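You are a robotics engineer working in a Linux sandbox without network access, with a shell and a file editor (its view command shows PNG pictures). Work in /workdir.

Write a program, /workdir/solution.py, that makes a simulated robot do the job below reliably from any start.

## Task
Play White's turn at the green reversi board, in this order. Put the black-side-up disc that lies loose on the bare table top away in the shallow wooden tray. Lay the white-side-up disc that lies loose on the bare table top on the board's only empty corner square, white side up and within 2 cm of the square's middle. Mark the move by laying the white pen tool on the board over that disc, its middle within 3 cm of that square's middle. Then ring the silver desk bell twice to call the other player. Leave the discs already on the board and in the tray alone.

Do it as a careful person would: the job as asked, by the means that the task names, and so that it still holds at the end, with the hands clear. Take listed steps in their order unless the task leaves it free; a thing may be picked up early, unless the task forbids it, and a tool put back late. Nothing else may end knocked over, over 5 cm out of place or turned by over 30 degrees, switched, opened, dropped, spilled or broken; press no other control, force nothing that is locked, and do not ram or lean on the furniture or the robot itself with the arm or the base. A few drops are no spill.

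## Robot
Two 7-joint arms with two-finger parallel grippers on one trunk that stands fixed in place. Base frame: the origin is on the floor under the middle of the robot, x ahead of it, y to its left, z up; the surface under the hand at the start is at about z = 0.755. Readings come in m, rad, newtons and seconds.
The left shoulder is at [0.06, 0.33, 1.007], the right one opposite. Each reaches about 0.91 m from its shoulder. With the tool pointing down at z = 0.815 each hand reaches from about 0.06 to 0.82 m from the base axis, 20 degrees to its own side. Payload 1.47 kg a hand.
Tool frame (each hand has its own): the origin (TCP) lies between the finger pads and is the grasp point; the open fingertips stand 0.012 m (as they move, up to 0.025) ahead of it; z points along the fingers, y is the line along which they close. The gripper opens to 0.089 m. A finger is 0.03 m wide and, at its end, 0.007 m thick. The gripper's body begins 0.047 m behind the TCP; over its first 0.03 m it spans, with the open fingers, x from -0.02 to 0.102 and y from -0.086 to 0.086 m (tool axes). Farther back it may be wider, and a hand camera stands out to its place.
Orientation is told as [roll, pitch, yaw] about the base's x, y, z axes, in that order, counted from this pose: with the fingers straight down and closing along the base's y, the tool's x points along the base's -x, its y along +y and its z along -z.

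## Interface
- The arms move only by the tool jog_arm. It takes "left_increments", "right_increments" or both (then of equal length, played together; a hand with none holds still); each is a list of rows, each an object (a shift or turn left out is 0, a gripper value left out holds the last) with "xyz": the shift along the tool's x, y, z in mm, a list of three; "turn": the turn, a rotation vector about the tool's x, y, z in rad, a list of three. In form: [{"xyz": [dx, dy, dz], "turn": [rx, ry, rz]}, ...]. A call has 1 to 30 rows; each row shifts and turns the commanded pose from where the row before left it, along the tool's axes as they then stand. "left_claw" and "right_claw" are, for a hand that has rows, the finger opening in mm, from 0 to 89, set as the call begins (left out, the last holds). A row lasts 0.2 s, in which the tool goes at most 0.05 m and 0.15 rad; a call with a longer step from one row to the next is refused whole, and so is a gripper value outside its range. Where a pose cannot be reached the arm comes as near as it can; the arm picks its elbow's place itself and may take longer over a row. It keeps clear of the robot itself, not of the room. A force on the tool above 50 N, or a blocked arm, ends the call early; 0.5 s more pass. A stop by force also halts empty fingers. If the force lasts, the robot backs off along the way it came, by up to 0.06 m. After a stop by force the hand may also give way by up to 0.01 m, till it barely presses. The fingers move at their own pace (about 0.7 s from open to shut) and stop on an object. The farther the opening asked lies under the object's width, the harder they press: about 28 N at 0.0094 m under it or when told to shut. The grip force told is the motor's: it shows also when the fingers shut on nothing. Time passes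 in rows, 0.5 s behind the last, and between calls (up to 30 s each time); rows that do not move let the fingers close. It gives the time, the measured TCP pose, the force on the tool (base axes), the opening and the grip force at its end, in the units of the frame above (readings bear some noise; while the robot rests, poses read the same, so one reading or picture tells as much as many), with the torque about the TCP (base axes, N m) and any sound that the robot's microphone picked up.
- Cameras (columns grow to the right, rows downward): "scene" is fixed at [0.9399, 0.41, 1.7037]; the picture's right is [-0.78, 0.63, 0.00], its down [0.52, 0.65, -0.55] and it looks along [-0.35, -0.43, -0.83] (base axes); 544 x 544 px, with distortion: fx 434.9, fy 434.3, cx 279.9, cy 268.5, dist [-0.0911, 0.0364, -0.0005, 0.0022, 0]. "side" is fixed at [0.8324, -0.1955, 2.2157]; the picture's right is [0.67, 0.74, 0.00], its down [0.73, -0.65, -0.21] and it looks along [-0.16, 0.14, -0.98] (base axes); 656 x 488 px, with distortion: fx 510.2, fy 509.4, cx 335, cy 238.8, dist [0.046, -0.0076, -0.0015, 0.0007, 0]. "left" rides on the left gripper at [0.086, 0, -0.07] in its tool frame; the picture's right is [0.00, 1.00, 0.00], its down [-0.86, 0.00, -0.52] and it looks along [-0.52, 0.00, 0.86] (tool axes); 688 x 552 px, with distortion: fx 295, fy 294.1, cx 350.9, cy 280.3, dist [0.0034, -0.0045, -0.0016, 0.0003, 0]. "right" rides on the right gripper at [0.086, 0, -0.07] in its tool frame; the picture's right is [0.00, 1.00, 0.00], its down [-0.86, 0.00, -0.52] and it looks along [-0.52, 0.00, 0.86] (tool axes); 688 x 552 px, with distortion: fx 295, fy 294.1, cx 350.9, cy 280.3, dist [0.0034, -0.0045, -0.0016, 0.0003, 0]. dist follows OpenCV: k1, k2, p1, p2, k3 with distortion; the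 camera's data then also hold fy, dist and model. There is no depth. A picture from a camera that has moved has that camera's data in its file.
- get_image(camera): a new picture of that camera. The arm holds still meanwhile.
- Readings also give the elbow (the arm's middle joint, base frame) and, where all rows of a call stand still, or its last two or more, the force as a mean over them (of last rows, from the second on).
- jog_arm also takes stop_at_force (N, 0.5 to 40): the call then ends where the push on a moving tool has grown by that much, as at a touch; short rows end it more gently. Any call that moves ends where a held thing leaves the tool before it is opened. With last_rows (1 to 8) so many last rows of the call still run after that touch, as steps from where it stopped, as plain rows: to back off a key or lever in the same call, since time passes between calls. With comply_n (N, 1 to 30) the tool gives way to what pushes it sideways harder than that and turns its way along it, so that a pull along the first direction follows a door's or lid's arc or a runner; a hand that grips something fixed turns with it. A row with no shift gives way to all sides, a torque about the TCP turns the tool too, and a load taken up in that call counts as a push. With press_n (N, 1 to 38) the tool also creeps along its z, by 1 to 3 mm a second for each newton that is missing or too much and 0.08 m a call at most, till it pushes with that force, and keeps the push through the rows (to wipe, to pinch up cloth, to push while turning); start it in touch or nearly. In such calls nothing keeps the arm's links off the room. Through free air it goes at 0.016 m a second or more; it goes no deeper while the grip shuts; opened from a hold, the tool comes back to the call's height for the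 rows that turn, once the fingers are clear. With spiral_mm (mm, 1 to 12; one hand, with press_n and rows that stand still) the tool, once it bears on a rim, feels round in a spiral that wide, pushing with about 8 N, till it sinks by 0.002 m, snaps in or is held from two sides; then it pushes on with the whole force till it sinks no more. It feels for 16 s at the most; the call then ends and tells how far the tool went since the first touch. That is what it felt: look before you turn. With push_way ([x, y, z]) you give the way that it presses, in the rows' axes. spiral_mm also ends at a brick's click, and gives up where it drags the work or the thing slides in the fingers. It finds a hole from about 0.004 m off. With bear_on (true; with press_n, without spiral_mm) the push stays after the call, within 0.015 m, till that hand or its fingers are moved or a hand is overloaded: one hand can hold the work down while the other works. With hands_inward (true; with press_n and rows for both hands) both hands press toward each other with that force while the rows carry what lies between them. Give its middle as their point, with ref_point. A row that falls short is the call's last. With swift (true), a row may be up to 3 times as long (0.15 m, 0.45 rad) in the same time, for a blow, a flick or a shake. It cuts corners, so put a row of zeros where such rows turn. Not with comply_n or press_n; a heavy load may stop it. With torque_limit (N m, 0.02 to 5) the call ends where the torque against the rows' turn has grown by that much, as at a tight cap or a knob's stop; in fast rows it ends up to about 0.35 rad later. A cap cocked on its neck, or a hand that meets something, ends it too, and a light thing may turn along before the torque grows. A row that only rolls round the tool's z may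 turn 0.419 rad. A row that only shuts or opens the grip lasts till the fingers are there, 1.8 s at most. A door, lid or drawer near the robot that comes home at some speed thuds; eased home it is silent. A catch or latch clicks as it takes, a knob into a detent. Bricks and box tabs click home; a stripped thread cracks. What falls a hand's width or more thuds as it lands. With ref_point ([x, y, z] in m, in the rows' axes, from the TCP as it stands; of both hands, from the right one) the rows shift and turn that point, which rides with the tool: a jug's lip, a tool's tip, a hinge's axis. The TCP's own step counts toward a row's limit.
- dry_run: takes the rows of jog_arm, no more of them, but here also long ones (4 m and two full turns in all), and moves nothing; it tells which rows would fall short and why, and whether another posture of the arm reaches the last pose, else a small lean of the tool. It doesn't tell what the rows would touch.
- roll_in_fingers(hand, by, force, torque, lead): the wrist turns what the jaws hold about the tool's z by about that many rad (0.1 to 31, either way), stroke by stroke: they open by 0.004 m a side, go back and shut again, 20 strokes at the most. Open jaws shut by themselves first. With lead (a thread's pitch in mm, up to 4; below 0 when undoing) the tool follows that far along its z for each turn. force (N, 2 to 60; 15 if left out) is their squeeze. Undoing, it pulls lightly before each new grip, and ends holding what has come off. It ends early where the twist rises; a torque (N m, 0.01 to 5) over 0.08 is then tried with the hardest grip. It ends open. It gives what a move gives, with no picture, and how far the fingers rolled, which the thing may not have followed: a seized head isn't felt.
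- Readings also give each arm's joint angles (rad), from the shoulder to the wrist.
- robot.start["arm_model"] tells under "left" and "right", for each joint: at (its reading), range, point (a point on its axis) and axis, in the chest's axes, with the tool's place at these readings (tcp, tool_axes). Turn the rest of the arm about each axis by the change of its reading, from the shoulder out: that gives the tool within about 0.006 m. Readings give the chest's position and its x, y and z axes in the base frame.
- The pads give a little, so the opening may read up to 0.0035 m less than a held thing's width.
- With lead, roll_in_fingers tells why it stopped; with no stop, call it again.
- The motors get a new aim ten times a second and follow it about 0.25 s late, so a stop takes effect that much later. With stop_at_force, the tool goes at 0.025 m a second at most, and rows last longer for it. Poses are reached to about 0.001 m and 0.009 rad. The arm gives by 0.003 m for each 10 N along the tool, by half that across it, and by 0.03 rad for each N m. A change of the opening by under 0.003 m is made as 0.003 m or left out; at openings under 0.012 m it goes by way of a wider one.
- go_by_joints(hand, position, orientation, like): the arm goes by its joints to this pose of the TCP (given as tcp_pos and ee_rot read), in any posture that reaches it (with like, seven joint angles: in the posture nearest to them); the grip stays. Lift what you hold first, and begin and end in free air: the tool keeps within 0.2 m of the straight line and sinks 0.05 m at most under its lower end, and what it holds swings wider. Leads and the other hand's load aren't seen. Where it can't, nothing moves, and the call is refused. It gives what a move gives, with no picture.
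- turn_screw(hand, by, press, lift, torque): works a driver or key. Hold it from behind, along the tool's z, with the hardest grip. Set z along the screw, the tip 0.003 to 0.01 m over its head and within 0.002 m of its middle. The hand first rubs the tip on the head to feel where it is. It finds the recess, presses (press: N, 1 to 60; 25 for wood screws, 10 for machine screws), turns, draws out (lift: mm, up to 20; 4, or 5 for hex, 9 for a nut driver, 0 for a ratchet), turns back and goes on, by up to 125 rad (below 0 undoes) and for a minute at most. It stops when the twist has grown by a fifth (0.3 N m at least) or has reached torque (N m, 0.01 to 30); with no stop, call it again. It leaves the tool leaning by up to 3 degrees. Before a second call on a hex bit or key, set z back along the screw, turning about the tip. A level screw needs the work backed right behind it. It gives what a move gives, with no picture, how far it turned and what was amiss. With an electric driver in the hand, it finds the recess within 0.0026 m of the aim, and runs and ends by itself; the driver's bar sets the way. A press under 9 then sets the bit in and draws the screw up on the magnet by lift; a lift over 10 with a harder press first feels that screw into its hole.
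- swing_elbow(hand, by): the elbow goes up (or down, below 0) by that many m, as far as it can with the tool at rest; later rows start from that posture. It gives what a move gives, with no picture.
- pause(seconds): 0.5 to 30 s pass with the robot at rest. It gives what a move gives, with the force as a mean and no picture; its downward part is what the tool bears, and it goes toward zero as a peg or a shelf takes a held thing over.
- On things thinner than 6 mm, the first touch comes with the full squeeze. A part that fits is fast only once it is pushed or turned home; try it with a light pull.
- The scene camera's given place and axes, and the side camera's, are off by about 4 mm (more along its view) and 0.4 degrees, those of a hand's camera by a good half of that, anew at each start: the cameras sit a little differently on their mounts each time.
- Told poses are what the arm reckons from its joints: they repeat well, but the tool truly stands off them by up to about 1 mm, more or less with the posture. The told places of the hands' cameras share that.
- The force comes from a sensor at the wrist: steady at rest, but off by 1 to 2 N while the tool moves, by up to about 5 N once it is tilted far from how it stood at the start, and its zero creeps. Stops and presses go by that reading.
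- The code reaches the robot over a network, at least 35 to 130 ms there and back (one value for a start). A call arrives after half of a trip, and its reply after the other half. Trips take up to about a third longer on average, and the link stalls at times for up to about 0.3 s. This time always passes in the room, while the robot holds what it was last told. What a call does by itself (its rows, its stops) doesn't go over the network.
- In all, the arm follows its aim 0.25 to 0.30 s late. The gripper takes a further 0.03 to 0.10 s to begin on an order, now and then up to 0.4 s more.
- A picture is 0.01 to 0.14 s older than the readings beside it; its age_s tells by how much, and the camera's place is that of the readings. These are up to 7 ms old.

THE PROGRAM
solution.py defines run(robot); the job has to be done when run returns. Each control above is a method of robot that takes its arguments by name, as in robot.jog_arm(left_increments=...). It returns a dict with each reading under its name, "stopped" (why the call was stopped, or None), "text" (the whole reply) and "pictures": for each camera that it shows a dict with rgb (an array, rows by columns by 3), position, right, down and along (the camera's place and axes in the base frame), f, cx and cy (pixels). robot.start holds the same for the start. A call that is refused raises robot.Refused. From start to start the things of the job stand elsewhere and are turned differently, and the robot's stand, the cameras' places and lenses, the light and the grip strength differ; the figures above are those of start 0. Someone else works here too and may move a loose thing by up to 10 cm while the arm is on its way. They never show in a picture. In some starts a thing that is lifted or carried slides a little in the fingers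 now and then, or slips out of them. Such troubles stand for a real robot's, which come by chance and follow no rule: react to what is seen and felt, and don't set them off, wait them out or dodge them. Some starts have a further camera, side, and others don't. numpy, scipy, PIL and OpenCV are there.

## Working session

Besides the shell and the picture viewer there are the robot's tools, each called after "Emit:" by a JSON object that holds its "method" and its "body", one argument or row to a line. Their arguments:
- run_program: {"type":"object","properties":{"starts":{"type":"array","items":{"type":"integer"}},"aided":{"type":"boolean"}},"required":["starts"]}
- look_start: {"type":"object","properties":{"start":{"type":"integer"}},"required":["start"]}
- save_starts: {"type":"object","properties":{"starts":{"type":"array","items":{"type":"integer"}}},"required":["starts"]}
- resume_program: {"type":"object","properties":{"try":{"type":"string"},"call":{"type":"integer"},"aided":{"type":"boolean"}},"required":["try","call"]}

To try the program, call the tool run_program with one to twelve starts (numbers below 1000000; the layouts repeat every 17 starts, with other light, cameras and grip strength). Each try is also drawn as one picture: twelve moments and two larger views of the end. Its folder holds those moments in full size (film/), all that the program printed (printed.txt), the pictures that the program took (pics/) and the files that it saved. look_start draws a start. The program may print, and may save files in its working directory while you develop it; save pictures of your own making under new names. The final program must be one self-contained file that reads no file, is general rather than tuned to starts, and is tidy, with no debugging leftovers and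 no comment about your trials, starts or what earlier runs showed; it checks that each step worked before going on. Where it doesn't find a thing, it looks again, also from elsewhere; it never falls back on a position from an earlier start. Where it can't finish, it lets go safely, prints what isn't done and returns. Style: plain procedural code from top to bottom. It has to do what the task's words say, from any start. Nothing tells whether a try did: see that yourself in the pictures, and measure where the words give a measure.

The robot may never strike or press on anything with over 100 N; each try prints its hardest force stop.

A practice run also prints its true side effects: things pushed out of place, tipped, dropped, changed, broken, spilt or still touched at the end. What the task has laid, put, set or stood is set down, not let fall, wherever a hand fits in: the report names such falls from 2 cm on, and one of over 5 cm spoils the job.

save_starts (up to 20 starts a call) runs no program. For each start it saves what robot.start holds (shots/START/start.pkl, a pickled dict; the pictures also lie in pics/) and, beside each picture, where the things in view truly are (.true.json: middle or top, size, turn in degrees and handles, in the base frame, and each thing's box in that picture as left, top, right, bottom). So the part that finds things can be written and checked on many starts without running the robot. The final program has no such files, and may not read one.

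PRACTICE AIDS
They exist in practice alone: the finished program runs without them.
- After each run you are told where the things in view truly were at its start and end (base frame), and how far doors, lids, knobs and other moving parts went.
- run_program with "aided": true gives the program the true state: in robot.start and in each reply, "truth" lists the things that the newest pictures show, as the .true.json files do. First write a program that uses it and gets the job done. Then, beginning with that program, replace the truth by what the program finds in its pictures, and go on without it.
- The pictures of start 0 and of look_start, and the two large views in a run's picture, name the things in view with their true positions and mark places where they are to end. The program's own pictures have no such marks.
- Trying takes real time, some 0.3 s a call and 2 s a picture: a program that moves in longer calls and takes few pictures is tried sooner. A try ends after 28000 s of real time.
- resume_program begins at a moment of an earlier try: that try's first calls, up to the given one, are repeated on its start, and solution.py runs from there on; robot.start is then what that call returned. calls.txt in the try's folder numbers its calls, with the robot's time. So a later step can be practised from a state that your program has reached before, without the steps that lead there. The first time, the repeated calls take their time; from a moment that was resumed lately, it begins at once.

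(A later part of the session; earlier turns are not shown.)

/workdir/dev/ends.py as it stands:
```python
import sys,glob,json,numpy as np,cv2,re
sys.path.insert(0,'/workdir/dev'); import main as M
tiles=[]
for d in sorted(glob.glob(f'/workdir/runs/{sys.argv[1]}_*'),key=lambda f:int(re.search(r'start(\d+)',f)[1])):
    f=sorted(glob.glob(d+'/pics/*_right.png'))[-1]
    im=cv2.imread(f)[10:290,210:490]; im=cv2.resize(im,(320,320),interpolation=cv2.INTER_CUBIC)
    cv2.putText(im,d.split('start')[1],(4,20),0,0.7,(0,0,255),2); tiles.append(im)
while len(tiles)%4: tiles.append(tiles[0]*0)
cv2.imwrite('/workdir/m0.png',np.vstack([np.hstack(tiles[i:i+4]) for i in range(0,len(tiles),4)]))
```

```bash
cd /workdir && md5sum solution.py dev/main.py && wc -l solution.py && python dev/ends.py 030 && ls -la m0.png && ls runs 2>/dev/null | tail -15; ls | head -50
```

```text
3fa2af215933ec439d9d616bb8e64feb  solution.py
3fa2af215933ec439d9d616bb8e64feb  dev/main.py
1138 solution.py
-rw-r--r-- 1 agent agent 1946197 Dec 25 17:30 m0.png
029_start162
029_start163
029_start164
030_start1013
030_start1014
030_start1015
030_start1016
030_start1017
030_start1018
030_start1019
030_start1020
030_start1021
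030_start1022
030_start1023
030_start1024
dev
m0.png
m1.png
m2.png
pics
runs
shots
solution.py
start0
summ.py
v.png
```

```bash
cd /workdir && sed -n 1,420p solution.py
```

```text
"""Plays White's turn at the reversi board: black disc, white disc, pen tool, desk bell.

Things are spotted in top views made from the cameras' pictures, measured from straight
above with a hand's camera, and picked up and set down by touch. A thing is a dict with its
kind, its middle (on the surface that it lies on) and its yaw. A pose is the TCP's place
followed by roll, pitch and yaw. Lengths are in metres, angles in radians.
"""
import cv2
import numpy as np
from scipy import ndimage, optimize, special
from scipy.spatial.transform import Rotation

# The things.
DISC_RADIUS, DISC_THICK = 0.017, 0.0064
SQUARE, FELT_HALF, WELL_HALF, BOARD_HALF, STAND_HALF = 0.042, 0.171, 0.173, 0.196, 0.264
STAND_HEIGHT, FELT_HEIGHT, RIM_HEIGHT = 0.031, 0.0535, 0.0595
TRAY_HALF, TRAY_INNER_HALF = np.array([0.080, 0.0475]), np.array([0.0755, 0.043])
TRAY_HEIGHT, TRAY_FLOOR = 0.018, 0.005
PEN_BODY_HALF, PEN_WIDTH, PEN_THICK = 0.047, 0.0125, 0.0114
PEN_BALANCE, PEN_MIDDLE = 0.009, 0.0205  # from the middle of the white body toward the tip
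BELL_RADIUS, BELL_DOME, BELL_HEIGHT = 0.0425, 0.045, 0.063
WIDTHS = {'black': 2 * DISC_RADIUS, 'white': 2 * DISC_RADIUS, 'pen': PEN_WIDTH}
OTHER_SIDE = {'black': 'white', 'white': 'black'}
NAMES = {'black': 'black disc', 'white': 'white disc', 'pen': 'pen tool', 'tray': 'tray',
         'bell': 'bell', 'board': "board's empty corner"}

# The robot.
SIDES = {'left': 1, 'right': -1}
SHOULDERS = {hand: np.array([0.06, 0.33 * side, 1.007]) for hand, side in SIDES.items()}
PARKING = {hand: np.array([0.34, 0.52 * side, 0.98]) for hand, side in SIDES.items()}
TOOL_DOWN = np.diag([-1.0, 1.0, -1.0])
FINGER_HALF_WIDTH, FINGER_THICK, WIDE_OPEN, CAMERA_BEHIND = 0.015, 0.007, 0.089, 0.086
REACH, WRIST_RANGE = 0.68, 2.6
CROSSING = 0.2  # how far past the middle a hand may work and stay clear of the parked other one
START_SURFACE = 0.755

# The way of working.
LOOK_HEIGHT, LOOK_AHEAD = 0.22, 0.06
GRASP_GAP, CARRY_GAP, RELEASE, TOUCH_FORCE = 0.008, 0.016, 0.005, 3
WORKSPACE_MIDDLE, WORKSPACE_HALF = np.array([0.57, 0.0]), np.array([0.45, 0.66])
VANTAGE_POINTS = [(0.40, 0.0), (0.62, -0.2), (0.62, 0.2), (0.35, 0.3), (0.35, -0.3)]
MEETING_PLACE, MEETING_HEIGHT = (0.40, 0.0), 0.18
RUN_UP = 0.21  # from how far off the pen is carried lengthwise to its place
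MOST_SWELL = 0.001
TRIES = 10

UP = np.array([0.0, 0.0, 1.0])


# ---------------------------------------------------------------- geometry

def heading(angle):
    """Level unit vector(s) at this angle from the base's x."""
    return np.stack([np.cos(angle), np.sin(angle), np.zeros_like(angle)], -1)


def about_z(angle):
    return Rotation.from_euler('z', angle).as_matrix()


def wrapped(angle):
    return (angle + np.pi) % (2 * np.pi) - np.pi


def at_height(point, z):
    return np.array([point[0], point[1], z])


def apart(a, b):
    """Distance between points, seen from above."""
    return np.hypot(a[..., 0] - b[..., 0], a[..., 1] - b[..., 1])


def local(thing, points):
    """Points in the axes of a thing."""
    return (points - thing['middle']) @ about_z(thing['yaw'])


def placed(thing, points):
    """Points that are given in the axes of a thing, in the base frame."""
    return thing['middle'] + np.asarray(points) @ about_z(thing['yaw']).T


def within(thing, half, points):
    """Which points lie in a rectangle round a thing's middle."""
    return np.all(np.abs(local(thing, points)[..., :2]) < half, axis=-1)


def grid(middle, z, half, step, yaw=0.0):
    """Level lattice of points round a middle."""
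    counts = np.round(np.broadcast_to(half, 2) / step)
    a, b = np.meshgrid(*[np.arange(-count, count + 1) * step for count in counts], indexing='ij')
    return at_height(middle, z) + a[..., None] * heading(yaw) + b[..., None] * heading(yaw + np.pi / 2)


def circle(radius, count):
    """Outline of a circle: points and outward normals."""
    normals = heading(np.arange(count) * 2 * np.pi / count)
    return radius * normals, normals


def rectangle(half, counts, span):
    """Outline of a rectangle, over that share of each side: points and outward normals."""
    points, normals = [], []
    for axis in (0, 1):
        for sign in (-1, 1):
            for share in ((np.arange(counts[axis]) + 0.5) / counts[axis] * 2 - 1) * span:
                normals.append(sign * np.eye(3)[axis])
                points.append(normals[-1] * half[axis] + np.eye(3)[1 - axis] * share * half[1 - axis])
    return np.array(points), np.array(normals)


# ---------------------------------------------------------------- pictures

def project(view, points):
    """Columns and rows at which a camera sees points; far off the picture if it doesn't."""
    ray = points - view['position']
    depth = np.maximum(ray @ view['along'], 1e-3)
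    x = np.clip(ray @ view['right'] / depth, -1.6, 1.6)
    y = np.clip(ray @ view['down'] / depth, -1.6, 1.6)
    k1, k2, p1, p2, k3 = view.get('dist', np.zeros(5))
    r2 = x * x + y * y
    gain = 1 + np.clip(r2 * (k1 + r2 * (k2 + r2 * k3)), -0.25, 0.25)
    column = view['cx'] + view['f'] * (x * gain + 2 * p1 * x * y + p2 * (r2 + 2 * x * x))
    row = view['cy'] + view.get('fy', view['f']) * (y * gain + p1 * (r2 + 2 * y * y) + 2 * p2 * x * y)
    return column, row


def on_level(view, point, z):
    """Where the line of sight through a point meets the level z."""
    ray = point - view['position']
    return at_height(view['position'] + ray * (z - view['position'][2]) / ray[2], z)


def make_view(picture, hidden):
    """A picture with the colour measures that the finders use; the `hidden` bodies are blanked."""
    view = dict(picture)
    for key in ('position', 'right', 'down', 'along'):
        view[key] = np.array(picture[key], float)
    rgb = cv2.GaussianBlur(np.asarray(picture['rgb'], np.float32), (0, 0), 0.7)
    blank = np.zeros(rgb.shape[:2], np.uint8)
    for corners in hidden:
        if np.any((corners - view['position']) @ view['along'] > 0):
            pixels = np.stack(project(view, corners), -1).round().astype(np.int32)
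            cv2.fillConvexPoly(blank, cv2.convexHull(pixels), 1)
    rgb[blank > 0] = np.nan
    red, green, blue = np.moveaxis(rgb + 12, -1, 0) / 267
    view['pale'] = np.log(blue / red)
    view['orange'] = -view['pale']
    view['felt'] = np.log(green / red * np.minimum(green / blue, 1))
    view['white'] = np.minimum(blue, 1.2 * red) ** 2 / red
    view['black'] = 1 - red
    view['dark'] = -np.minimum(red, 0.4)
    view['bright'] = green
    return view


def sample(view, measure, points):
    """A colour measure at points in space; NaN where they are out of sight."""
    column, row = (np.atleast_2d(c).astype(np.float32) for c in project(view, points))
    values = cv2.remap(np.ascontiguousarray(view[measure]), column, row, cv2.INTER_LINEAR,
                       borderMode=cv2.BORDER_CONSTANT, borderValue=np.nan)
    return values.reshape(points.shape[:-1])


def darkest(view, points):
    """The 'black' measure round each point, so that thin dark lines count in full."""
    return np.fmax.reduce([sample(view, 'black', points + nudge) for nudge in circle(0.0012, 5)[0]])


def typical(values, share=0.5):
    """Quantile of the values that were in sight."""
    values = values[np.isfinite(values)]
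    return float(np.quantile(values, share)) if values.size else np.nan


def shifted(top, offsets, step):
    """For each offset, what a top view shows that far from each of its cells."""
    cells = np.round(offsets[:, :2] / step).astype(int)
    pad = np.abs(cells).max()
    padded = np.pad(top, pad, constant_values=np.nan)
    rows, columns = top.shape
    return np.stack([padded[pad + i:pad + i + rows, pad + j:pad + j + columns] for i, j in cells])


def contrast(top, step, outline, inward, outward, share, yaw=0.0):
    """How much higher a top view is inside an outline than outside; that share may be weaker."""
    points, normals = (part @ about_z(yaw).T for part in outline)
    steps = shifted(top, points - inward * normals, step) - shifted(top, points + outward * normals, step)
    rank = int(share * len(points))
    return np.partition(np.nan_to_num(steps, nan=-1.0), rank, axis=0)[rank]


def fit_outline(view, measure, outline, heights, thing, reach, free_height=False):
    """Slides an upright thing's outline onto the edges at which a colour measure falls outward.

    `heights` are those of the outline on the near and on the far side. The outline may also swell
    a little, as bright things do in a picture. Gives the thing anew, with the share of the outline
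    that lies on a clear edge as its support.
    """
    middle, yaw = thing['middle'].copy(), thing['yaw']
    pixel = np.linalg.norm(middle - view['position']) / view['f']
    for reach in np.maximum(reach * np.array([1, 0.7, 0.45, 0.3, 0.2]), 3 * pixel):
        arms, normals = (part @ about_z(yaw).T for part in outline)
        points = middle + arms
        outward = ((points - view['position']) * normals).sum(1)
        points[:, 2] += np.where(outward < 0, *heights)
        steps = np.arange(-reach - 3 * pixel, reach + 3 * pixel, pixel / 4)
        profiles = sample(view, measure, points[:, None] + steps[:, None] * normals[:, None])
        falls = np.nan_to_num(-4 * ndimage.gaussian_filter1d(profiles, 2.5, axis=1, order=1))
        falls[:, np.abs(steps) > reach] = 0
        gaps, strength = steps[falls.argmax(1)], falls.max(1)
        clear = strength > max(0.25 * np.quantile(strength, 0.6), 0.008)
        depth = view['position'][2] - middle[2]
        rates = np.column_stack([normals[:, :2], np.cross(arms, normals)[:, 2] / 0.1,
                                 outward / depth * free_height])
        weights = trust = clear * strength / (strength.mean() + 1e-9)
        swell = 0.0
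        for spread in np.geomspace(reach, max(reach / 6, 0.5 * pixel), 6):
            change = np.linalg.solve(rates.T @ (weights[:, None] * rates) + 1e-3 * np.eye(4),
                                     rates.T @ (weights * (gaps - swell)))
            misses = gaps - rates @ change
            swell = np.clip(weights @ misses / (weights.sum() + 1e-9), -MOST_SWELL, MOST_SWELL)
            weights = trust / (1 + ((misses - swell) / spread) ** 2) ** 2
        if abs(change[3]) > 0.3 * depth:
            return dict(thing, support=0.0)
        middle += change[[0, 1, 3]]
        yaw += change[2] / 0.1
    return dict(thing, middle=middle, yaw=yaw, support=np.mean(clear & (np.abs(misses - swell) < 1.3 * pixel)))


# ---------------------------------------------------------------- the board

def square_middles(board):
    """The middles of the 8 by 8 squares; the board's x and y lead to the empty corner, the last."""
    return grid(board['middle'], board['middle'][2], 3.5 * SQUARE, SQUARE / 2, board['yaw'])[::2, ::2]


def empty_squares(view, board):
    """For each square, whether its middle shows green."""
    spots = np.vstack([circle(0.005, 4)[0], circle(0.010, 8)[0]]) + DISC_THICK / 2 * UP
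    felt = sample(view, 'felt', square_middles(board).reshape(-1, 1, 3) + spots)
    return (felt > 0.4).mean(1).reshape(8, 8) > 0.6


def felt_rectangle(view, z):
    """The largest green field as a view shows it on the level z: middle, yaw and side lengths."""
    step = 0.003
    points = grid(WORKSPACE_MIDDLE + [0.15, 0], z, WORKSPACE_HALF + [0.15, 0.1], step)
    green, bright = sample(view, 'felt', points) > 0.4, sample(view, 'bright', points)
    green = ndimage.binary_opening(green & (bright > 0.7 * typical(bright[green], 0.6)), np.ones((2, 2)))
    labels, count = ndimage.label(ndimage.maximum_filter(green, 11))
    if not count:
        return None
    largest = 1 + np.argmax(ndimage.sum(green, labels, np.arange(1, count + 1)))
    middle, sides, degrees = cv2.minAreaRect(points[green & (labels == largest)][:, :2].astype(np.float32))
    return at_height(middle, z), np.radians(degrees), np.array(sides) + step


def spot_board(view):
    """The board, if a view shows its whole width in a dark rim, with one empty corner."""
    z = START_SURFACE
    for _ in range(3):
        found = felt_rectangle(view, z)
        if found is None or not 0.24 < found[2].mean() < 0.46:
            return None
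        middle, yaw, sides = found
        middle = view['position'] + (middle - view['position']) * 2 * FELT_HALF / sides.mean()
        z = middle[2]
    board = {'kind': 'board', 'middle': middle, 'yaw': yaw}
    rim = placed(board, rectangle([(WELL_HALF + BOARD_HALF) / 2] * 2, (12, 12), 0.9)[0])
    corners = empty_squares(view, board)[[7, 0, 0, 7], [7, 7, 0, 0]]
    if np.ptp(sides) > 0.02 or not typical(sample(view, 'bright', rim), 0.7) < 0.35 or corners.sum() != 1:
        return None
    board['yaw'] += np.argmax(corners) * np.pi / 2
    return board


def measure_board(view, board):
    """The board anew, from the lines round its empty corner in a close view, or None."""
    pixel = (view['position'][2] - board['middle'][2]) / view['f']
    ridge = cv2.morphologyEx(np.nan_to_num(view['bright']), cv2.MORPH_BLACKHAT, np.ones((5, 5)))
    ridge *= ndimage.binary_erosion(view['felt'] > 0.4, iterations=2)
    across, along = np.meshgrid(np.arange(-1, 4) * SQUARE, np.arange(-SQUARE, 4 * SQUARE, 0.003))
    lines = np.column_stack([across.ravel(), along.ravel(), np.zeros(along.size)])
    lines = np.vstack([lines, lines[:, [1, 0, 2]]])
    pivot = np.array([2.5 * SQUARE, 2.5 * SQUARE, 0])
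    start = placed(board, pivot)
    ray = (view['position'] - start) / (view['position'][2] - start[2])

    def changed(change):
        yaw = board['yaw'] + change[3] / 0.1
        middle = start + [change[0], change[1], 0] + change[2] * 2 * ray - about_z(yaw) @ pivot
        return dict(board, middle=middle, yaw=yaw)

    def misfit(change):
        return -np.nan_to_num(sample(view, 'lines', placed(changed(change), lines))).mean()

    view = dict(view, lines=cv2.GaussianBlur(ridge, (0, 0), 0.002 / pixel))
    shifts = np.arange(-0.018, 0.0181, 0.003)
    best = min((np.array([x, y, z, 0.0]) for x in shifts for y in shifts for z in shifts[::2] * 0.8), key=misfit)
    for blur in (0.002, 0.0007):
        view['lines'] = cv2.GaussianBlur(ridge, (0, 0), blur / pixel)
        options = {'initial_simplex': np.vstack([best, best + blur * np.eye(4)]), 'xatol': 5e-5, 'fatol': 1}
        best = optimize.minimize(misfit, best, method='Nelder-Mead', options=options).x
    board = changed(best)
    edge, normals = rectangle([FELT_HALF] * 2, (16, 16), 1.0)
    near = edge[:, :2].min(1) > 2 * SQUARE
    inside, outside = (sample(view, 'felt', placed(board, (edge + gap * normals)[near])) for gap in (-0.008, 0.012))
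    sharp = misfit(best) < 2 * misfit(best + [0.006, 0.006, 0, 0])
    return board if sharp and typical(inside, 0.6) > 0.4 > typical(outside, 0.8) else None


# ---------------------------------------------------------------- spotting the other things

def disc_score(view, points, step, colour):
    """How much each cell looks like the middle of a disc with that side up (1: clearly)."""
    edge, points = circle(DISC_RADIUS, 16), points + 0.8 * DISC_THICK * UP
    score = contrast(sample(view, colour, points), step, edge, 0.006, 0.008, 0.2)
    if colour == 'black':  # its face may mirror a lamp, its edge stays dark
        score = np.maximum(score, contrast(darkest(view, points), step, edge, 0.001, 0.009, 0.2))
    return score / 0.3


def pen_score(view, points, step):
    """How much each cell looks like the middle of the pen's white body, and at what yaw."""
    top = sample(view, 'white', points + 0.7 * PEN_THICK * UP)
    sides, ends = rectangle([PEN_BODY_HALF, 0.0], (0, 6), 1.0), rectangle([0.04, 0.0], (1, 0), 0.0)
    yaws = np.arange(24) * np.pi / 24
    scores = np.stack([np.minimum(contrast(top, step, sides, 0.0, 0.019, 0.1, yaw),
                                  contrast(top, step, ends, 0.0, 0.042, 0.0, yaw)) for yaw in yaws])
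    return scores.max(0) / 0.2, yaws[scores.argmax(0)]


def tray_score(view, points, step):
    """How much each cell looks like the middle of the tray, and at what yaw."""
    top = sample(view, 'orange', points + 0.6 * TRAY_HEIGHT * UP)
    edge, yaws = rectangle(TRAY_HALF, (4, 6), 0.85), np.arange(18) * np.pi / 18
    scores = np.stack([contrast(top, step, edge, 0.009, 0.016, 0.15, yaw) for yaw in yaws])
    return scores.max(0) / 0.25, yaws[scores.argmax(0)]


def bell_score(view, points, step):
    """How much each cell looks like the bell: a black foot, a band that mirrors the table, a grey dome."""
    def ranked(measure, height, radius):
        ring = shifted(sample(view, measure, points + height * UP), circle(radius, 12)[0], step)
        return np.sort(np.nan_to_num(ring, nan=9.0), axis=0)

    foot = contrast(darkest(view, points + 0.004 * UP), step, circle(BELL_RADIUS, 24), 0.002, 0.012, 0.6)
    wood = ranked('pale', 0.0, BELL_RADIUS + 0.014)[3]
    band = ranked('pale', 0.02, BELL_RADIUS - 0.008)[3] - wood
    dome = ranked('pale', BELL_DOME, 0.015) - wood
    blue = np.maximum(dome[10], ranked('pale', BELL_DOME, 0.028)[10] - wood)
    shine = ranked('bright', BELL_DOME, 0.015)[3]
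    return np.min([foot / 0.25, (0.2 - band) / 0.15, dome[2] / 0.15, (0.95 - blue) / 0.2, shine / 0.15 - 1], axis=0)


def spot(kind, views, points, allowed):
    """Likely places of a thing among a lattice of points, by the votes of the views, the best first."""
    step = apart(points[0, 0], points[0, 1])
    votes, yaws, strongest = np.zeros((3, *points.shape[:2]))
    for view in views:
        if kind == 'pen':
            score, yaw = pen_score(view, points, step)
        elif kind == 'tray':
            score, yaw = tray_score(view, points, step)
        elif kind == 'bell':
            score, yaw = bell_score(view, points, step), 0.0
        else:
            score, yaw = disc_score(view, points, step, kind), 0.0
        score = np.tanh(np.maximum(score, 0))
        votes += ndimage.gaussian_filter(ndimage.maximum_filter(score, 5), 1) + 0.2 * score
        yaws, strongest = np.where(score > strongest, yaw, yaws), np.maximum(score, strongest)
    peaks = (votes == ndimage.maximum_filter(votes, 9)) & (votes > 0.25) & allowed
    return [{'kind': kind, 'middle': points[peaks][i], 'yaw': yaws[peaks][i]} for i in np.argsort(-votes[peaks])]


# ---------------------------------------------------------------- measuring them from close by

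def fit_disc(view, rough, squash=1.0):
    """Fits a disc's face, as a circle or squashed along the disc's x."""
    points, normals = circle(DISC_RADIUS, 48)
    normals = normals / [squash, 1, 1]
    outline = points * [squash, 1, 1], normals / np.linalg.norm(normals, axis=1, keepdims=True)
    fits = [fit_outline(view, measure, outline, (DISC_THICK / 2, DISC_THICK), rough, 0.008)
            for measure in (['dark', 'black'] if rough['kind'] == 'black' else ['white'])]
    return dict(max(fits, key=lambda fit: fit['support']), squash=squash)


def measure_disc(view, rough):
    """The disc from its outline, an oval if it leans, or None if no disc with that side up is there."""
    disc = fit_disc(view, rough)
    if disc['support'] < 0.68:
        ovals = [fit_disc(view, dict(rough, yaw=yaw), 0.78) for yaw in np.arange(4) * np.pi / 4]
        disc = max(ovals, key=lambda oval: oval['support'])
        if disc['support'] < 0.8:
            return None
    ring = circle(1.0, 24)[0] * [disc['squash'], 1, 1]
    edge, face = (placed(disc, radius * ring + DISC_THICK * UP) for radius in (DISC_RADIUS - 0.0015, 0.012))
    dark_edge = typical(darkest(view, edge), 0.4) > np.clip(typical(sample(view, 'black', face)) + 0.1, 0.48, 0.65)
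    if rough['kind'] == 'black':
        return disc if dark_edge else None
    return disc if not dark_edge and typical(sample(view, 'white', face), 0.2) > 0.4 else None


def measure_pen(view, rough):
    """The pen from the sides and ends of its white body, or None; its x leads to the tip."""
    pen = dict(rough)
    for reach in (0.009, 0.003):
        sides = rectangle([0.9 * PEN_BODY_HALF, PEN_WIDTH / 2], (0, 24), 1.0)
        pen = fit_outline(view, 'white', sides, (0.0, PEN_THICK), pen, reach)
        back = grid(pen['middle'], pen['middle'][2] + PEN_THICK, (0.1, 0.004), 0.001, pen['yaw'])
        strip = sample(view, 'white', back)
        full, partly = ndimage.uniform_filter1d(np.nan_to_num([strip.min(1), strip.max(1)]), 9)
        cells, half = np.arange(60, 141), round(1000 * PEN_BODY_HALF)
        steps = [full[cells + sign * (half - 4)] - full[cells + sign * (half + 4)] for sign in (-1, 1)]
        best = np.argmax(sum(steps) + np.minimum(*steps))
        pen['middle'] = placed(pen, [(cells[best] - 100) / 1000, 0, 0])
    lanes = grid(pen['middle'], pen['middle'][2] + 0.007, (0.04, 0.012), 0.004, pen['yaw'])
    right, body, left = sample(view, 'white', lanes[:, ::3]).T
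```

```bash
cd /workdir && sed -n 420,800p solution.py
```

```text
    right, body, left = sample(view, 'white', lanes[:, ::3]).T
    stands_out = typical(body - np.fmax(left, right), 0.6) > 0.2 and typical(sample(view, 'pale', lanes[:, 3])) < 0.25
    if pen['support'] < 0.45 or np.minimum(*steps)[best] < 0.05 or not stands_out:
        return None
    if partly[cells[best] - half - 8] > partly[cells[best] + half + 8]:
        pen['yaw'] += np.pi
    return pen


def measure_tray(view, rough):
    """The tray from the inner edge of its rim, or None."""
    edge = rectangle(TRAY_INNER_HALF, (12, 20), 0.75)
    tray = fit_outline(view, 'orange', edge, (TRAY_HEIGHT, TRAY_HEIGHT), rough, 0.012, free_height=True)
    return tray if tray['support'] > 0.8 and abs(tray['middle'][2] - rough['middle'][2]) < 0.025 else None


def measure_bell(view, rough):
    """The bell from the outline of its foot, or None."""
    bell = fit_outline(view, 'black', circle(BELL_RADIUS, 64), (0.0, 0.004), rough, 0.009)
    return bell if bell['support'] > 0.55 else None


MEASURES = {'black': measure_disc, 'white': measure_disc, 'pen': measure_pen,
            'tray': measure_tray, 'bell': measure_bell}


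# ---------------------------------------------------------------- what is known of the table

def resting_discs(job):
    """The discs that are to stay where they are: on the board, in the tray, or waiting for their step."""
    played = [{'kind': 'played', 'middle': middle} for middle in square_middles(job['board'])[~job['board']['empty']]]
    return played + job.get('tray', {}).get('discs', []) + job['waiting']


def near_any(things, radius, points):
    """Which points lie within a radius of any of these things' middles."""
    near = np.zeros(points.shape[:-1], bool)
    for thing in things:
        near |= apart(points, thing['middle']) < radius
    return near


def ground(job, points):
    """Height of the table, the stand, the board, the tray, their discs or the bell under each point."""
    height = np.zeros(points.shape[:-1])
    if 'bell' in job:
        height[apart(points, job['bell']['middle']) < BELL_RADIUS] = BELL_HEIGHT
    if 'tray' in job:
        height[within(job['tray'], TRAY_HALF, points)] = TRAY_HEIGHT
        height[within(job['tray'], TRAY_INNER_HALF, points)] = TRAY_FLOOR
    for half, level in ((STAND_HALF, STAND_HEIGHT), (BOARD_HALF, RIM_HEIGHT), (WELL_HALF, FELT_HEIGHT)):
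        height[within(job['board'], half, points)] = level
    return job['table'] + height + DISC_THICK * near_any(resting_discs(job), DISC_RADIUS, points)


def level_of(job, thing):
    """Height of the surface that a thing lies or stands on."""
    if thing['kind'] not in WIDTHS:
        return job['table']
    return ground(job, grid(thing['middle'], 0.0, 0.003, 0.003)).max()


def possible(job, kind, points):
    """Which points a thing may be at: on the bare table or, once gripped, anywhere but where a like disc rests."""
    if kind not in WIDTHS:
        return ~within(job['board'], STAND_HALF, points)
    if not job['gripped']:
        return ground(job, points) == job['table']
    alike = [disc for disc in resting_discs(job) if kind in OTHER_SIDE and disc['kind'] in (kind, 'played')]
    return ~near_any(alike, 0.02, points)


def search_area(job, kind, middle, half):
    """A lattice on the surfaces round a middle, and where on it the thing may be."""
    points = grid(middle, job['table'], half, 0.003)
    if kind in WIDTHS:
        points[..., 2] = ndimage.maximum_filter(ground(job, points), 5)
    return points, possible(job, kind, points)


def observe(job, view, rough):
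    """The thing that a close view shows at or near a rough place, or None."""
    kind = rough['kind']
    likely = spot(kind, [view], *search_area(job, kind, rough['middle'], 0.2))[:4]
    for candidate in sorted(likely, key=lambda thing: apart(thing['middle'], rough['middle'])):
        thing = MEASURES[kind](view, candidate)
        if thing is not None and possible(job, kind, thing['middle'][None])[0]:
            return dict(thing, middle=on_level(view, thing['middle'], level_of(job, thing)), view=view)
    return None


def room_map(job, view, middle, level, own=None):
    """A function that gives the least distance of an outline from what stands up from a level.

    What stands up is the known furniture, and whatever doesn't look like the wood round it,
    save for the thing `own`.
    """
    step, half = 0.001, 0.11
    points = grid(middle, level + 0.8 * DISC_THICK, half, step)
    heights, pale = ground(job, points), sample(view, 'pale', points)
    wood = (np.abs(heights - level) < 0.003) & ~within(job['board'], BOARD_HALF, points)
    strange = wood & ((pale > typical(pale[wood], 0.4) + 0.22) | (sample(view, 'black', points) > 0.75))
    if own is not None and own['kind'] == 'pen':
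        strange &= ~within(own, (0.1, PEN_WIDTH / 2 + 0.003), points)
    elif own is not None:
        strange &= apart(points, own['middle']) > DISC_RADIUS + 0.003
    blocked = ndimage.binary_opening(strange) | (heights > level + 0.003)
    blocked[[0, -1], :] = blocked[:, [0, -1]] = True
    room = step * (ndimage.distance_transform_edt(~blocked) - ndimage.distance_transform_edt(blocked))

    def least_room(outlines):
        cells = np.moveaxis(outlines[..., :2] - points[0, 0, :2], -1, 0) / step
        gaps = ndimage.map_coordinates(room, cells, order=1, mode='nearest')
        return -0.0015 * special.logsumexp(-gaps / 0.0015, axis=-1)

    return least_room


def finger_prints(opening):
    """The outer faces of both fingers, seen from above, in the hand's level axes."""
    return rectangle([FINGER_HALF_WIDTH * 7 / 6, opening / 2 + FINGER_THICK], (0, 7), 1.0)[0]


# ---------------------------------------------------------------- moving

def fingertip(opening):
    """How far the fingertips stand ahead of the TCP."""
    return np.interp(opening, [0.0, 0.03, 0.045, 0.055, 0.07, 0.089], [0.025, 0.025, 0.0238, 0.0222, 0.0187, 0.0124])


def tool_axes(pose):
    return Rotation.from_euler('xyz', pose[3:]).as_matrix() @ TOOL_DOWN


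def measured_pose(job, hand):
    return np.concatenate([job['now'][hand + '_tcp_pos'], job['now'][hand + '_ee_rot']])


def gripper_bodies(job):
    """Corners of the convex parts of both grippers."""
    bodies = []
    for hand in SIDES:
        pose, inner = measured_pose(job, hand), job['now'][hand + '_width'] / 2 - 0.001
        tip = fingertip(2 * inner)
        finger = np.array([(0.0, 0.001), (0.009, 0.001), (0.0, -0.045), (0.019, -0.045)]) + (inner, tip)
        link = [(inner, tip - 0.04), (inner + 0.021, tip - 0.036), (0.004, -0.055), (0.07, -0.06)]
        parts = [[(x, sign * y, z) for x in (-0.016, 0.016) for y, z in part]
                 for part in (finger, link) for sign in (-1, 1)]
        parts.append([(x, y, -0.046) for x in (-0.02, 0.028) for y in (-0.08, 0.08)])
        bodies += [pose[:3] + np.array(part) @ tool_axes(pose).T for part in parts]
    return bodies


def jog(job, hand, rows, opening=None, **limits):
    """Plays rows with one hand, and keeps the readings, the clicks heard and whether it is told to shut."""
    if opening is not None:
        limits[hand + '_claw'] = 1000 * opening
        job['shut'][hand] = opening == 0
    job['now'] = job['robot'].jog_arm(**{hand + '_increments': rows}, **limits)
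    job['clicks'] += str(job['now'].get('heard')).count('click')


def follow(job, hand, waypoints, step=0.04, **options):
    """Leads a hand along straight lines through poses; True if it got to the last."""
    path = [job['aim'][hand]]
    for waypoint in waypoints:
        way = waypoint - path[-1]
        count = np.ceil(max(np.linalg.norm(way[:3]) / step, np.abs(way[3:]).sum() / 0.135, 1))
        path += list(np.linspace(path[-1], waypoint, int(count) + 1)[1:])
    for first in range(1, len(path), 30):
        rows, pose = [], job['aim'][hand]
        for goal in path[first:first + 30]:
            axes = tool_axes(pose)
            rows.append({'xyz': (1000 * axes.T @ (goal - pose)[:3]).tolist(),
                         'turn': Rotation.from_matrix(axes.T @ tool_axes(goal)).as_rotvec().tolist()})
            pose = goal
        jog(job, hand, rows, **options)
        miss = wrapped(measured_pose(job, hand) - pose)
        arrived = not job['now']['stopped'] and np.linalg.norm(miss[:3]) < 0.003 and np.abs(miss[3:]).max() < 0.03
        job['aim'][hand] = pose + (0.3 if arrived else 1.0) * miss
        if not arrived:
            return False
    return True


def move(job, hand, position, yaw=None, pitch=0.0, **options):
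    yaw = job['aim'][hand][5] if yaw is None else yaw
    return follow(job, hand, [np.array([*position, 0.0, pitch, yaw])], **options)


def grip(job, hand, opening):
    jog(job, hand, [{}], opening)


def held_width(job, hand):
    """The width of what keeps the shut fingers apart, or 0."""
    width = job['now'][hand + '_width']
    return width if job['shut'][hand] and width > 0.004 else 0.0


def holds(job, hand, kind):
    return abs(held_width(job, hand) - WIDTHS[kind]) < 0.004


def bearing(hand, position):
    """Direction of a place from a shoulder."""
    return np.arctan2(position[1] - SHOULDERS[hand][1], position[0] - SHOULDERS[hand][0])


def nearer_hand(position):
    return min(SIDES, key=lambda hand: apart(position, SHOULDERS[hand]))


def other_hand(hand):
    return 'left' if hand == 'right' else 'right'


def in_range(hand, points):
    """Which points a hand can work at."""
    return (apart(points, SHOULDERS[hand]) < REACH + 0.14) & (SIDES[hand] * points[..., 1] > -CROSSING)


def wrist_angle(job, hand, position, yaw):
    """About where the arm's last joint would stand with the hand at this place and yaw."""
    aim = job['aim'][hand]
    swing = bearing(hand, position) - bearing(hand, aim)
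    return job['now'][hand + '_joint angles'][6] + SIDES[hand] * (yaw - aim[5] - swing)


def unwound(job, hand, position, yaw):
    """This yaw, give or take whole turns, such that the last joint is nearest to its middle."""
    angle = wrist_angle(job, hand, position, yaw)
    return yaw + SIDES[hand] * (wrapped(angle) - angle)


def strain(job, hand, position, yaw):
    """How far beyond its safe range the last joint would stand."""
    return max(abs(wrapped(wrist_angle(job, hand, position, yaw))) - WRIST_RANGE, 0.0)


def easy_yaw(job, hand, position):
    """The yaw nearest to the present one that leaves the last joint room at this place."""
    yaw = job['aim'][hand][5]
    angle = wrist_angle(job, hand, position, yaw)
    return yaw + SIDES[hand] * (np.clip(angle, 0.3 - WRIST_RANGE, WRIST_RANGE - 0.3) - angle)


def travel(job, hand, position, yaw=None):
    """Goes straight up to where nothing is in the way, then over to a place, opening the hand."""
    aim, clear = job['aim'][hand], min(position[2], job['table'] + LOOK_HEIGHT)
    if aim[2] < clear - 0.02:
        move(job, hand, at_height(aim, clear), pitch=aim[4])
    yaw = easy_yaw(job, hand, position) if yaw is None else unwound(job, hand, position, yaw)
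    move(job, hand, position, yaw, opening=WIDE_OPEN)


def park(job, hand):
    if np.linalg.norm(job['aim'][hand][:3] - PARKING[hand]) > 0.01:
        travel(job, hand, PARKING[hand])


# ---------------------------------------------------------------- looking

def take_view(job, camera):
    picture = job['robot'].get_image(camera=camera)['pictures'][camera]
    if camera in job['offsets']:
        offset = about_z(job['aim'][camera][5]) @ job['offsets'][camera]
        picture = dict(picture, position=picture['position'] + offset)
    return make_view(picture, gripper_bodies(job))


def look_down(job, hand, point, yaw=None):
    """A view of a point from nearly straight above, with the other hand out of the way."""
    park(job, other_hand(hand))
    if yaw is None:
        far = apart(point, SHOULDERS[hand]) > REACH - 0.03
        yaw = bearing(hand, point) + np.pi if far else easy_yaw(job, hand, point)
    position = at_height(point, job['table'] + LOOK_HEIGHT) + (CAMERA_BEHIND - LOOK_AHEAD) * heading(yaw)
    position -= max(apart(position, SHOULDERS[hand]) - REACH, 0) * heading(bearing(hand, position))
    travel(job, hand, position, yaw)
    return take_view(job, hand)


def wide_views(job, anew=False):
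    """Yields sets of views: the first pictures (unless anew), new ones with the hands parked, then from elsewhere."""
    if not anew:
        yield job['first views']
    for hand in SIDES:
        park(job, hand)
    yield [take_view(job, camera) for camera in job['robot'].start['pictures']]
    for point in np.array(VANTAGE_POINTS):
        hand = nearer_hand(point)
        park(job, other_hand(hand))
        views = []
        for turn in (-2.0, 0.0, 2.0):
            position = at_height(point, job['table'] + LOOK_HEIGHT + 0.08)
            travel(job, hand, position, bearing(hand, point) + np.pi + turn)
            views.append(take_view(job, hand))
        yield views


def inspect(job, hand, rough, yaw=None):
    """Looks down at a thing, following it, till it is seen twice at one place; None if it isn't."""
    hand = hand or nearer_hand(rough['middle'])
    for _ in range(TRIES):
        if not in_range(hand, rough['middle']):
            break
        thing = observe(job, look_down(job, hand, rough['middle'], yaw), rough)
        if thing is None or 'view' in rough and apart(thing['middle'], rough['middle']) < 0.002:
            return thing
        rough = thing
    return None


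def likely_places(job, kinds, hand, near):
    """Yields rough things to inspect, the likeliest first, looking farther afield as it goes on."""
    if near is not None:
        for middle in (near, *(near + circle(0.1, 3)[0])):
            yield from ({'kind': kind, 'middle': middle} for kind in kinds)
    for views in wide_views(job, anew=near is not None):
        for kind in kinds:
            points, allowed = search_area(job, kind, WORKSPACE_MIDDLE, WORKSPACE_HALF)
            allowed &= np.any([in_range(one, points) for one in ([hand] if hand else SIDES)], axis=0)
            yield from spot(kind, views, points, allowed)[:3]


def find(job, kind, hand=None, near=None):
    """Finds and measures a thing: near a place if one is given, else or then all over the table.

    A disc that has been gripped may have fallen, so it is also looked for with its other side up.
    """
    kinds = [kind, OTHER_SIDE[kind]] if kind in OTHER_SIDE and job['gripped'] else [kind]
    for rough in likely_places(job, kinds, hand, near):
        thing = inspect(job, hand, rough)
        if thing is not None:
            return thing
    raise RuntimeError(f'the {NAMES[kind]} was not found')


def calibrate(job, hand, thing):
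    """Notes how far a hand's camera sits off its told place, from opposite views of a thing at rest."""
    yaw = job['aim'][hand][5]
    angle = wrist_angle(job, hand, thing['middle'], yaw)
    yaw += SIDES[hand] * (np.copysign(np.pi / 2, angle) - angle)
    seen = [inspect(job, hand, thing, yaw + turn) for turn in (0, np.pi, 0)]
    if None not in seen:
        first, opposite, last = (one['middle'] for one in seen)
        if apart(first, last) < 0.002 and apart(first, opposite) < 0.025:
            job['offsets'][hand] = at_height(opposite - first, 0.0) / 2 @ about_z(yaw)


def find_board(job):
    """Finds the board, measures it at its empty corner and notes which squares are empty."""
    for views in wide_views(job):
        spotted = [(view, spot_board(view)) for view in views]
        spotted = [(view, board) for view, board in spotted if board is not None]
        for _, rough in spotted:
            job['table'] = rough['middle'][2] - FELT_HEIGHT
            corner = square_middles(rough)[6, 6]
            close = look_down(job, nearer_hand(corner), corner)
            board = measure_board(close, rough)
            if board is not None and empty_squares(close, board)[7, 7]:
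                empty = np.any([empty_squares(*pair) for pair in [*spotted, (close, board)]], axis=0)
                job['board'], job['table'] = dict(board, empty=empty), board['middle'][2] - FELT_HEIGHT
                return
    raise RuntimeError(f"the {NAMES['board']} was not found")


# ---------------------------------------------------------------- picking up, carrying, setting down

def grip_point(thing):
    return placed(thing, [PEN_BALANCE if thing['kind'] == 'pen' else 0.0, 0, 0])


def yaw_at(place, thing, yaw):
    """The yaw at a place of a hand that has grasped a thing at this yaw."""
    return place['yaw'] + (np.pi * round((yaw - thing['yaw']) / np.pi) if thing['kind'] == 'pen' else 0.0)


def plan_grasp(job, hand, thing, place, failed):
    """The hand's yaw and its shift off the thing's grip point that leave the fingers most room, and that room."""
```

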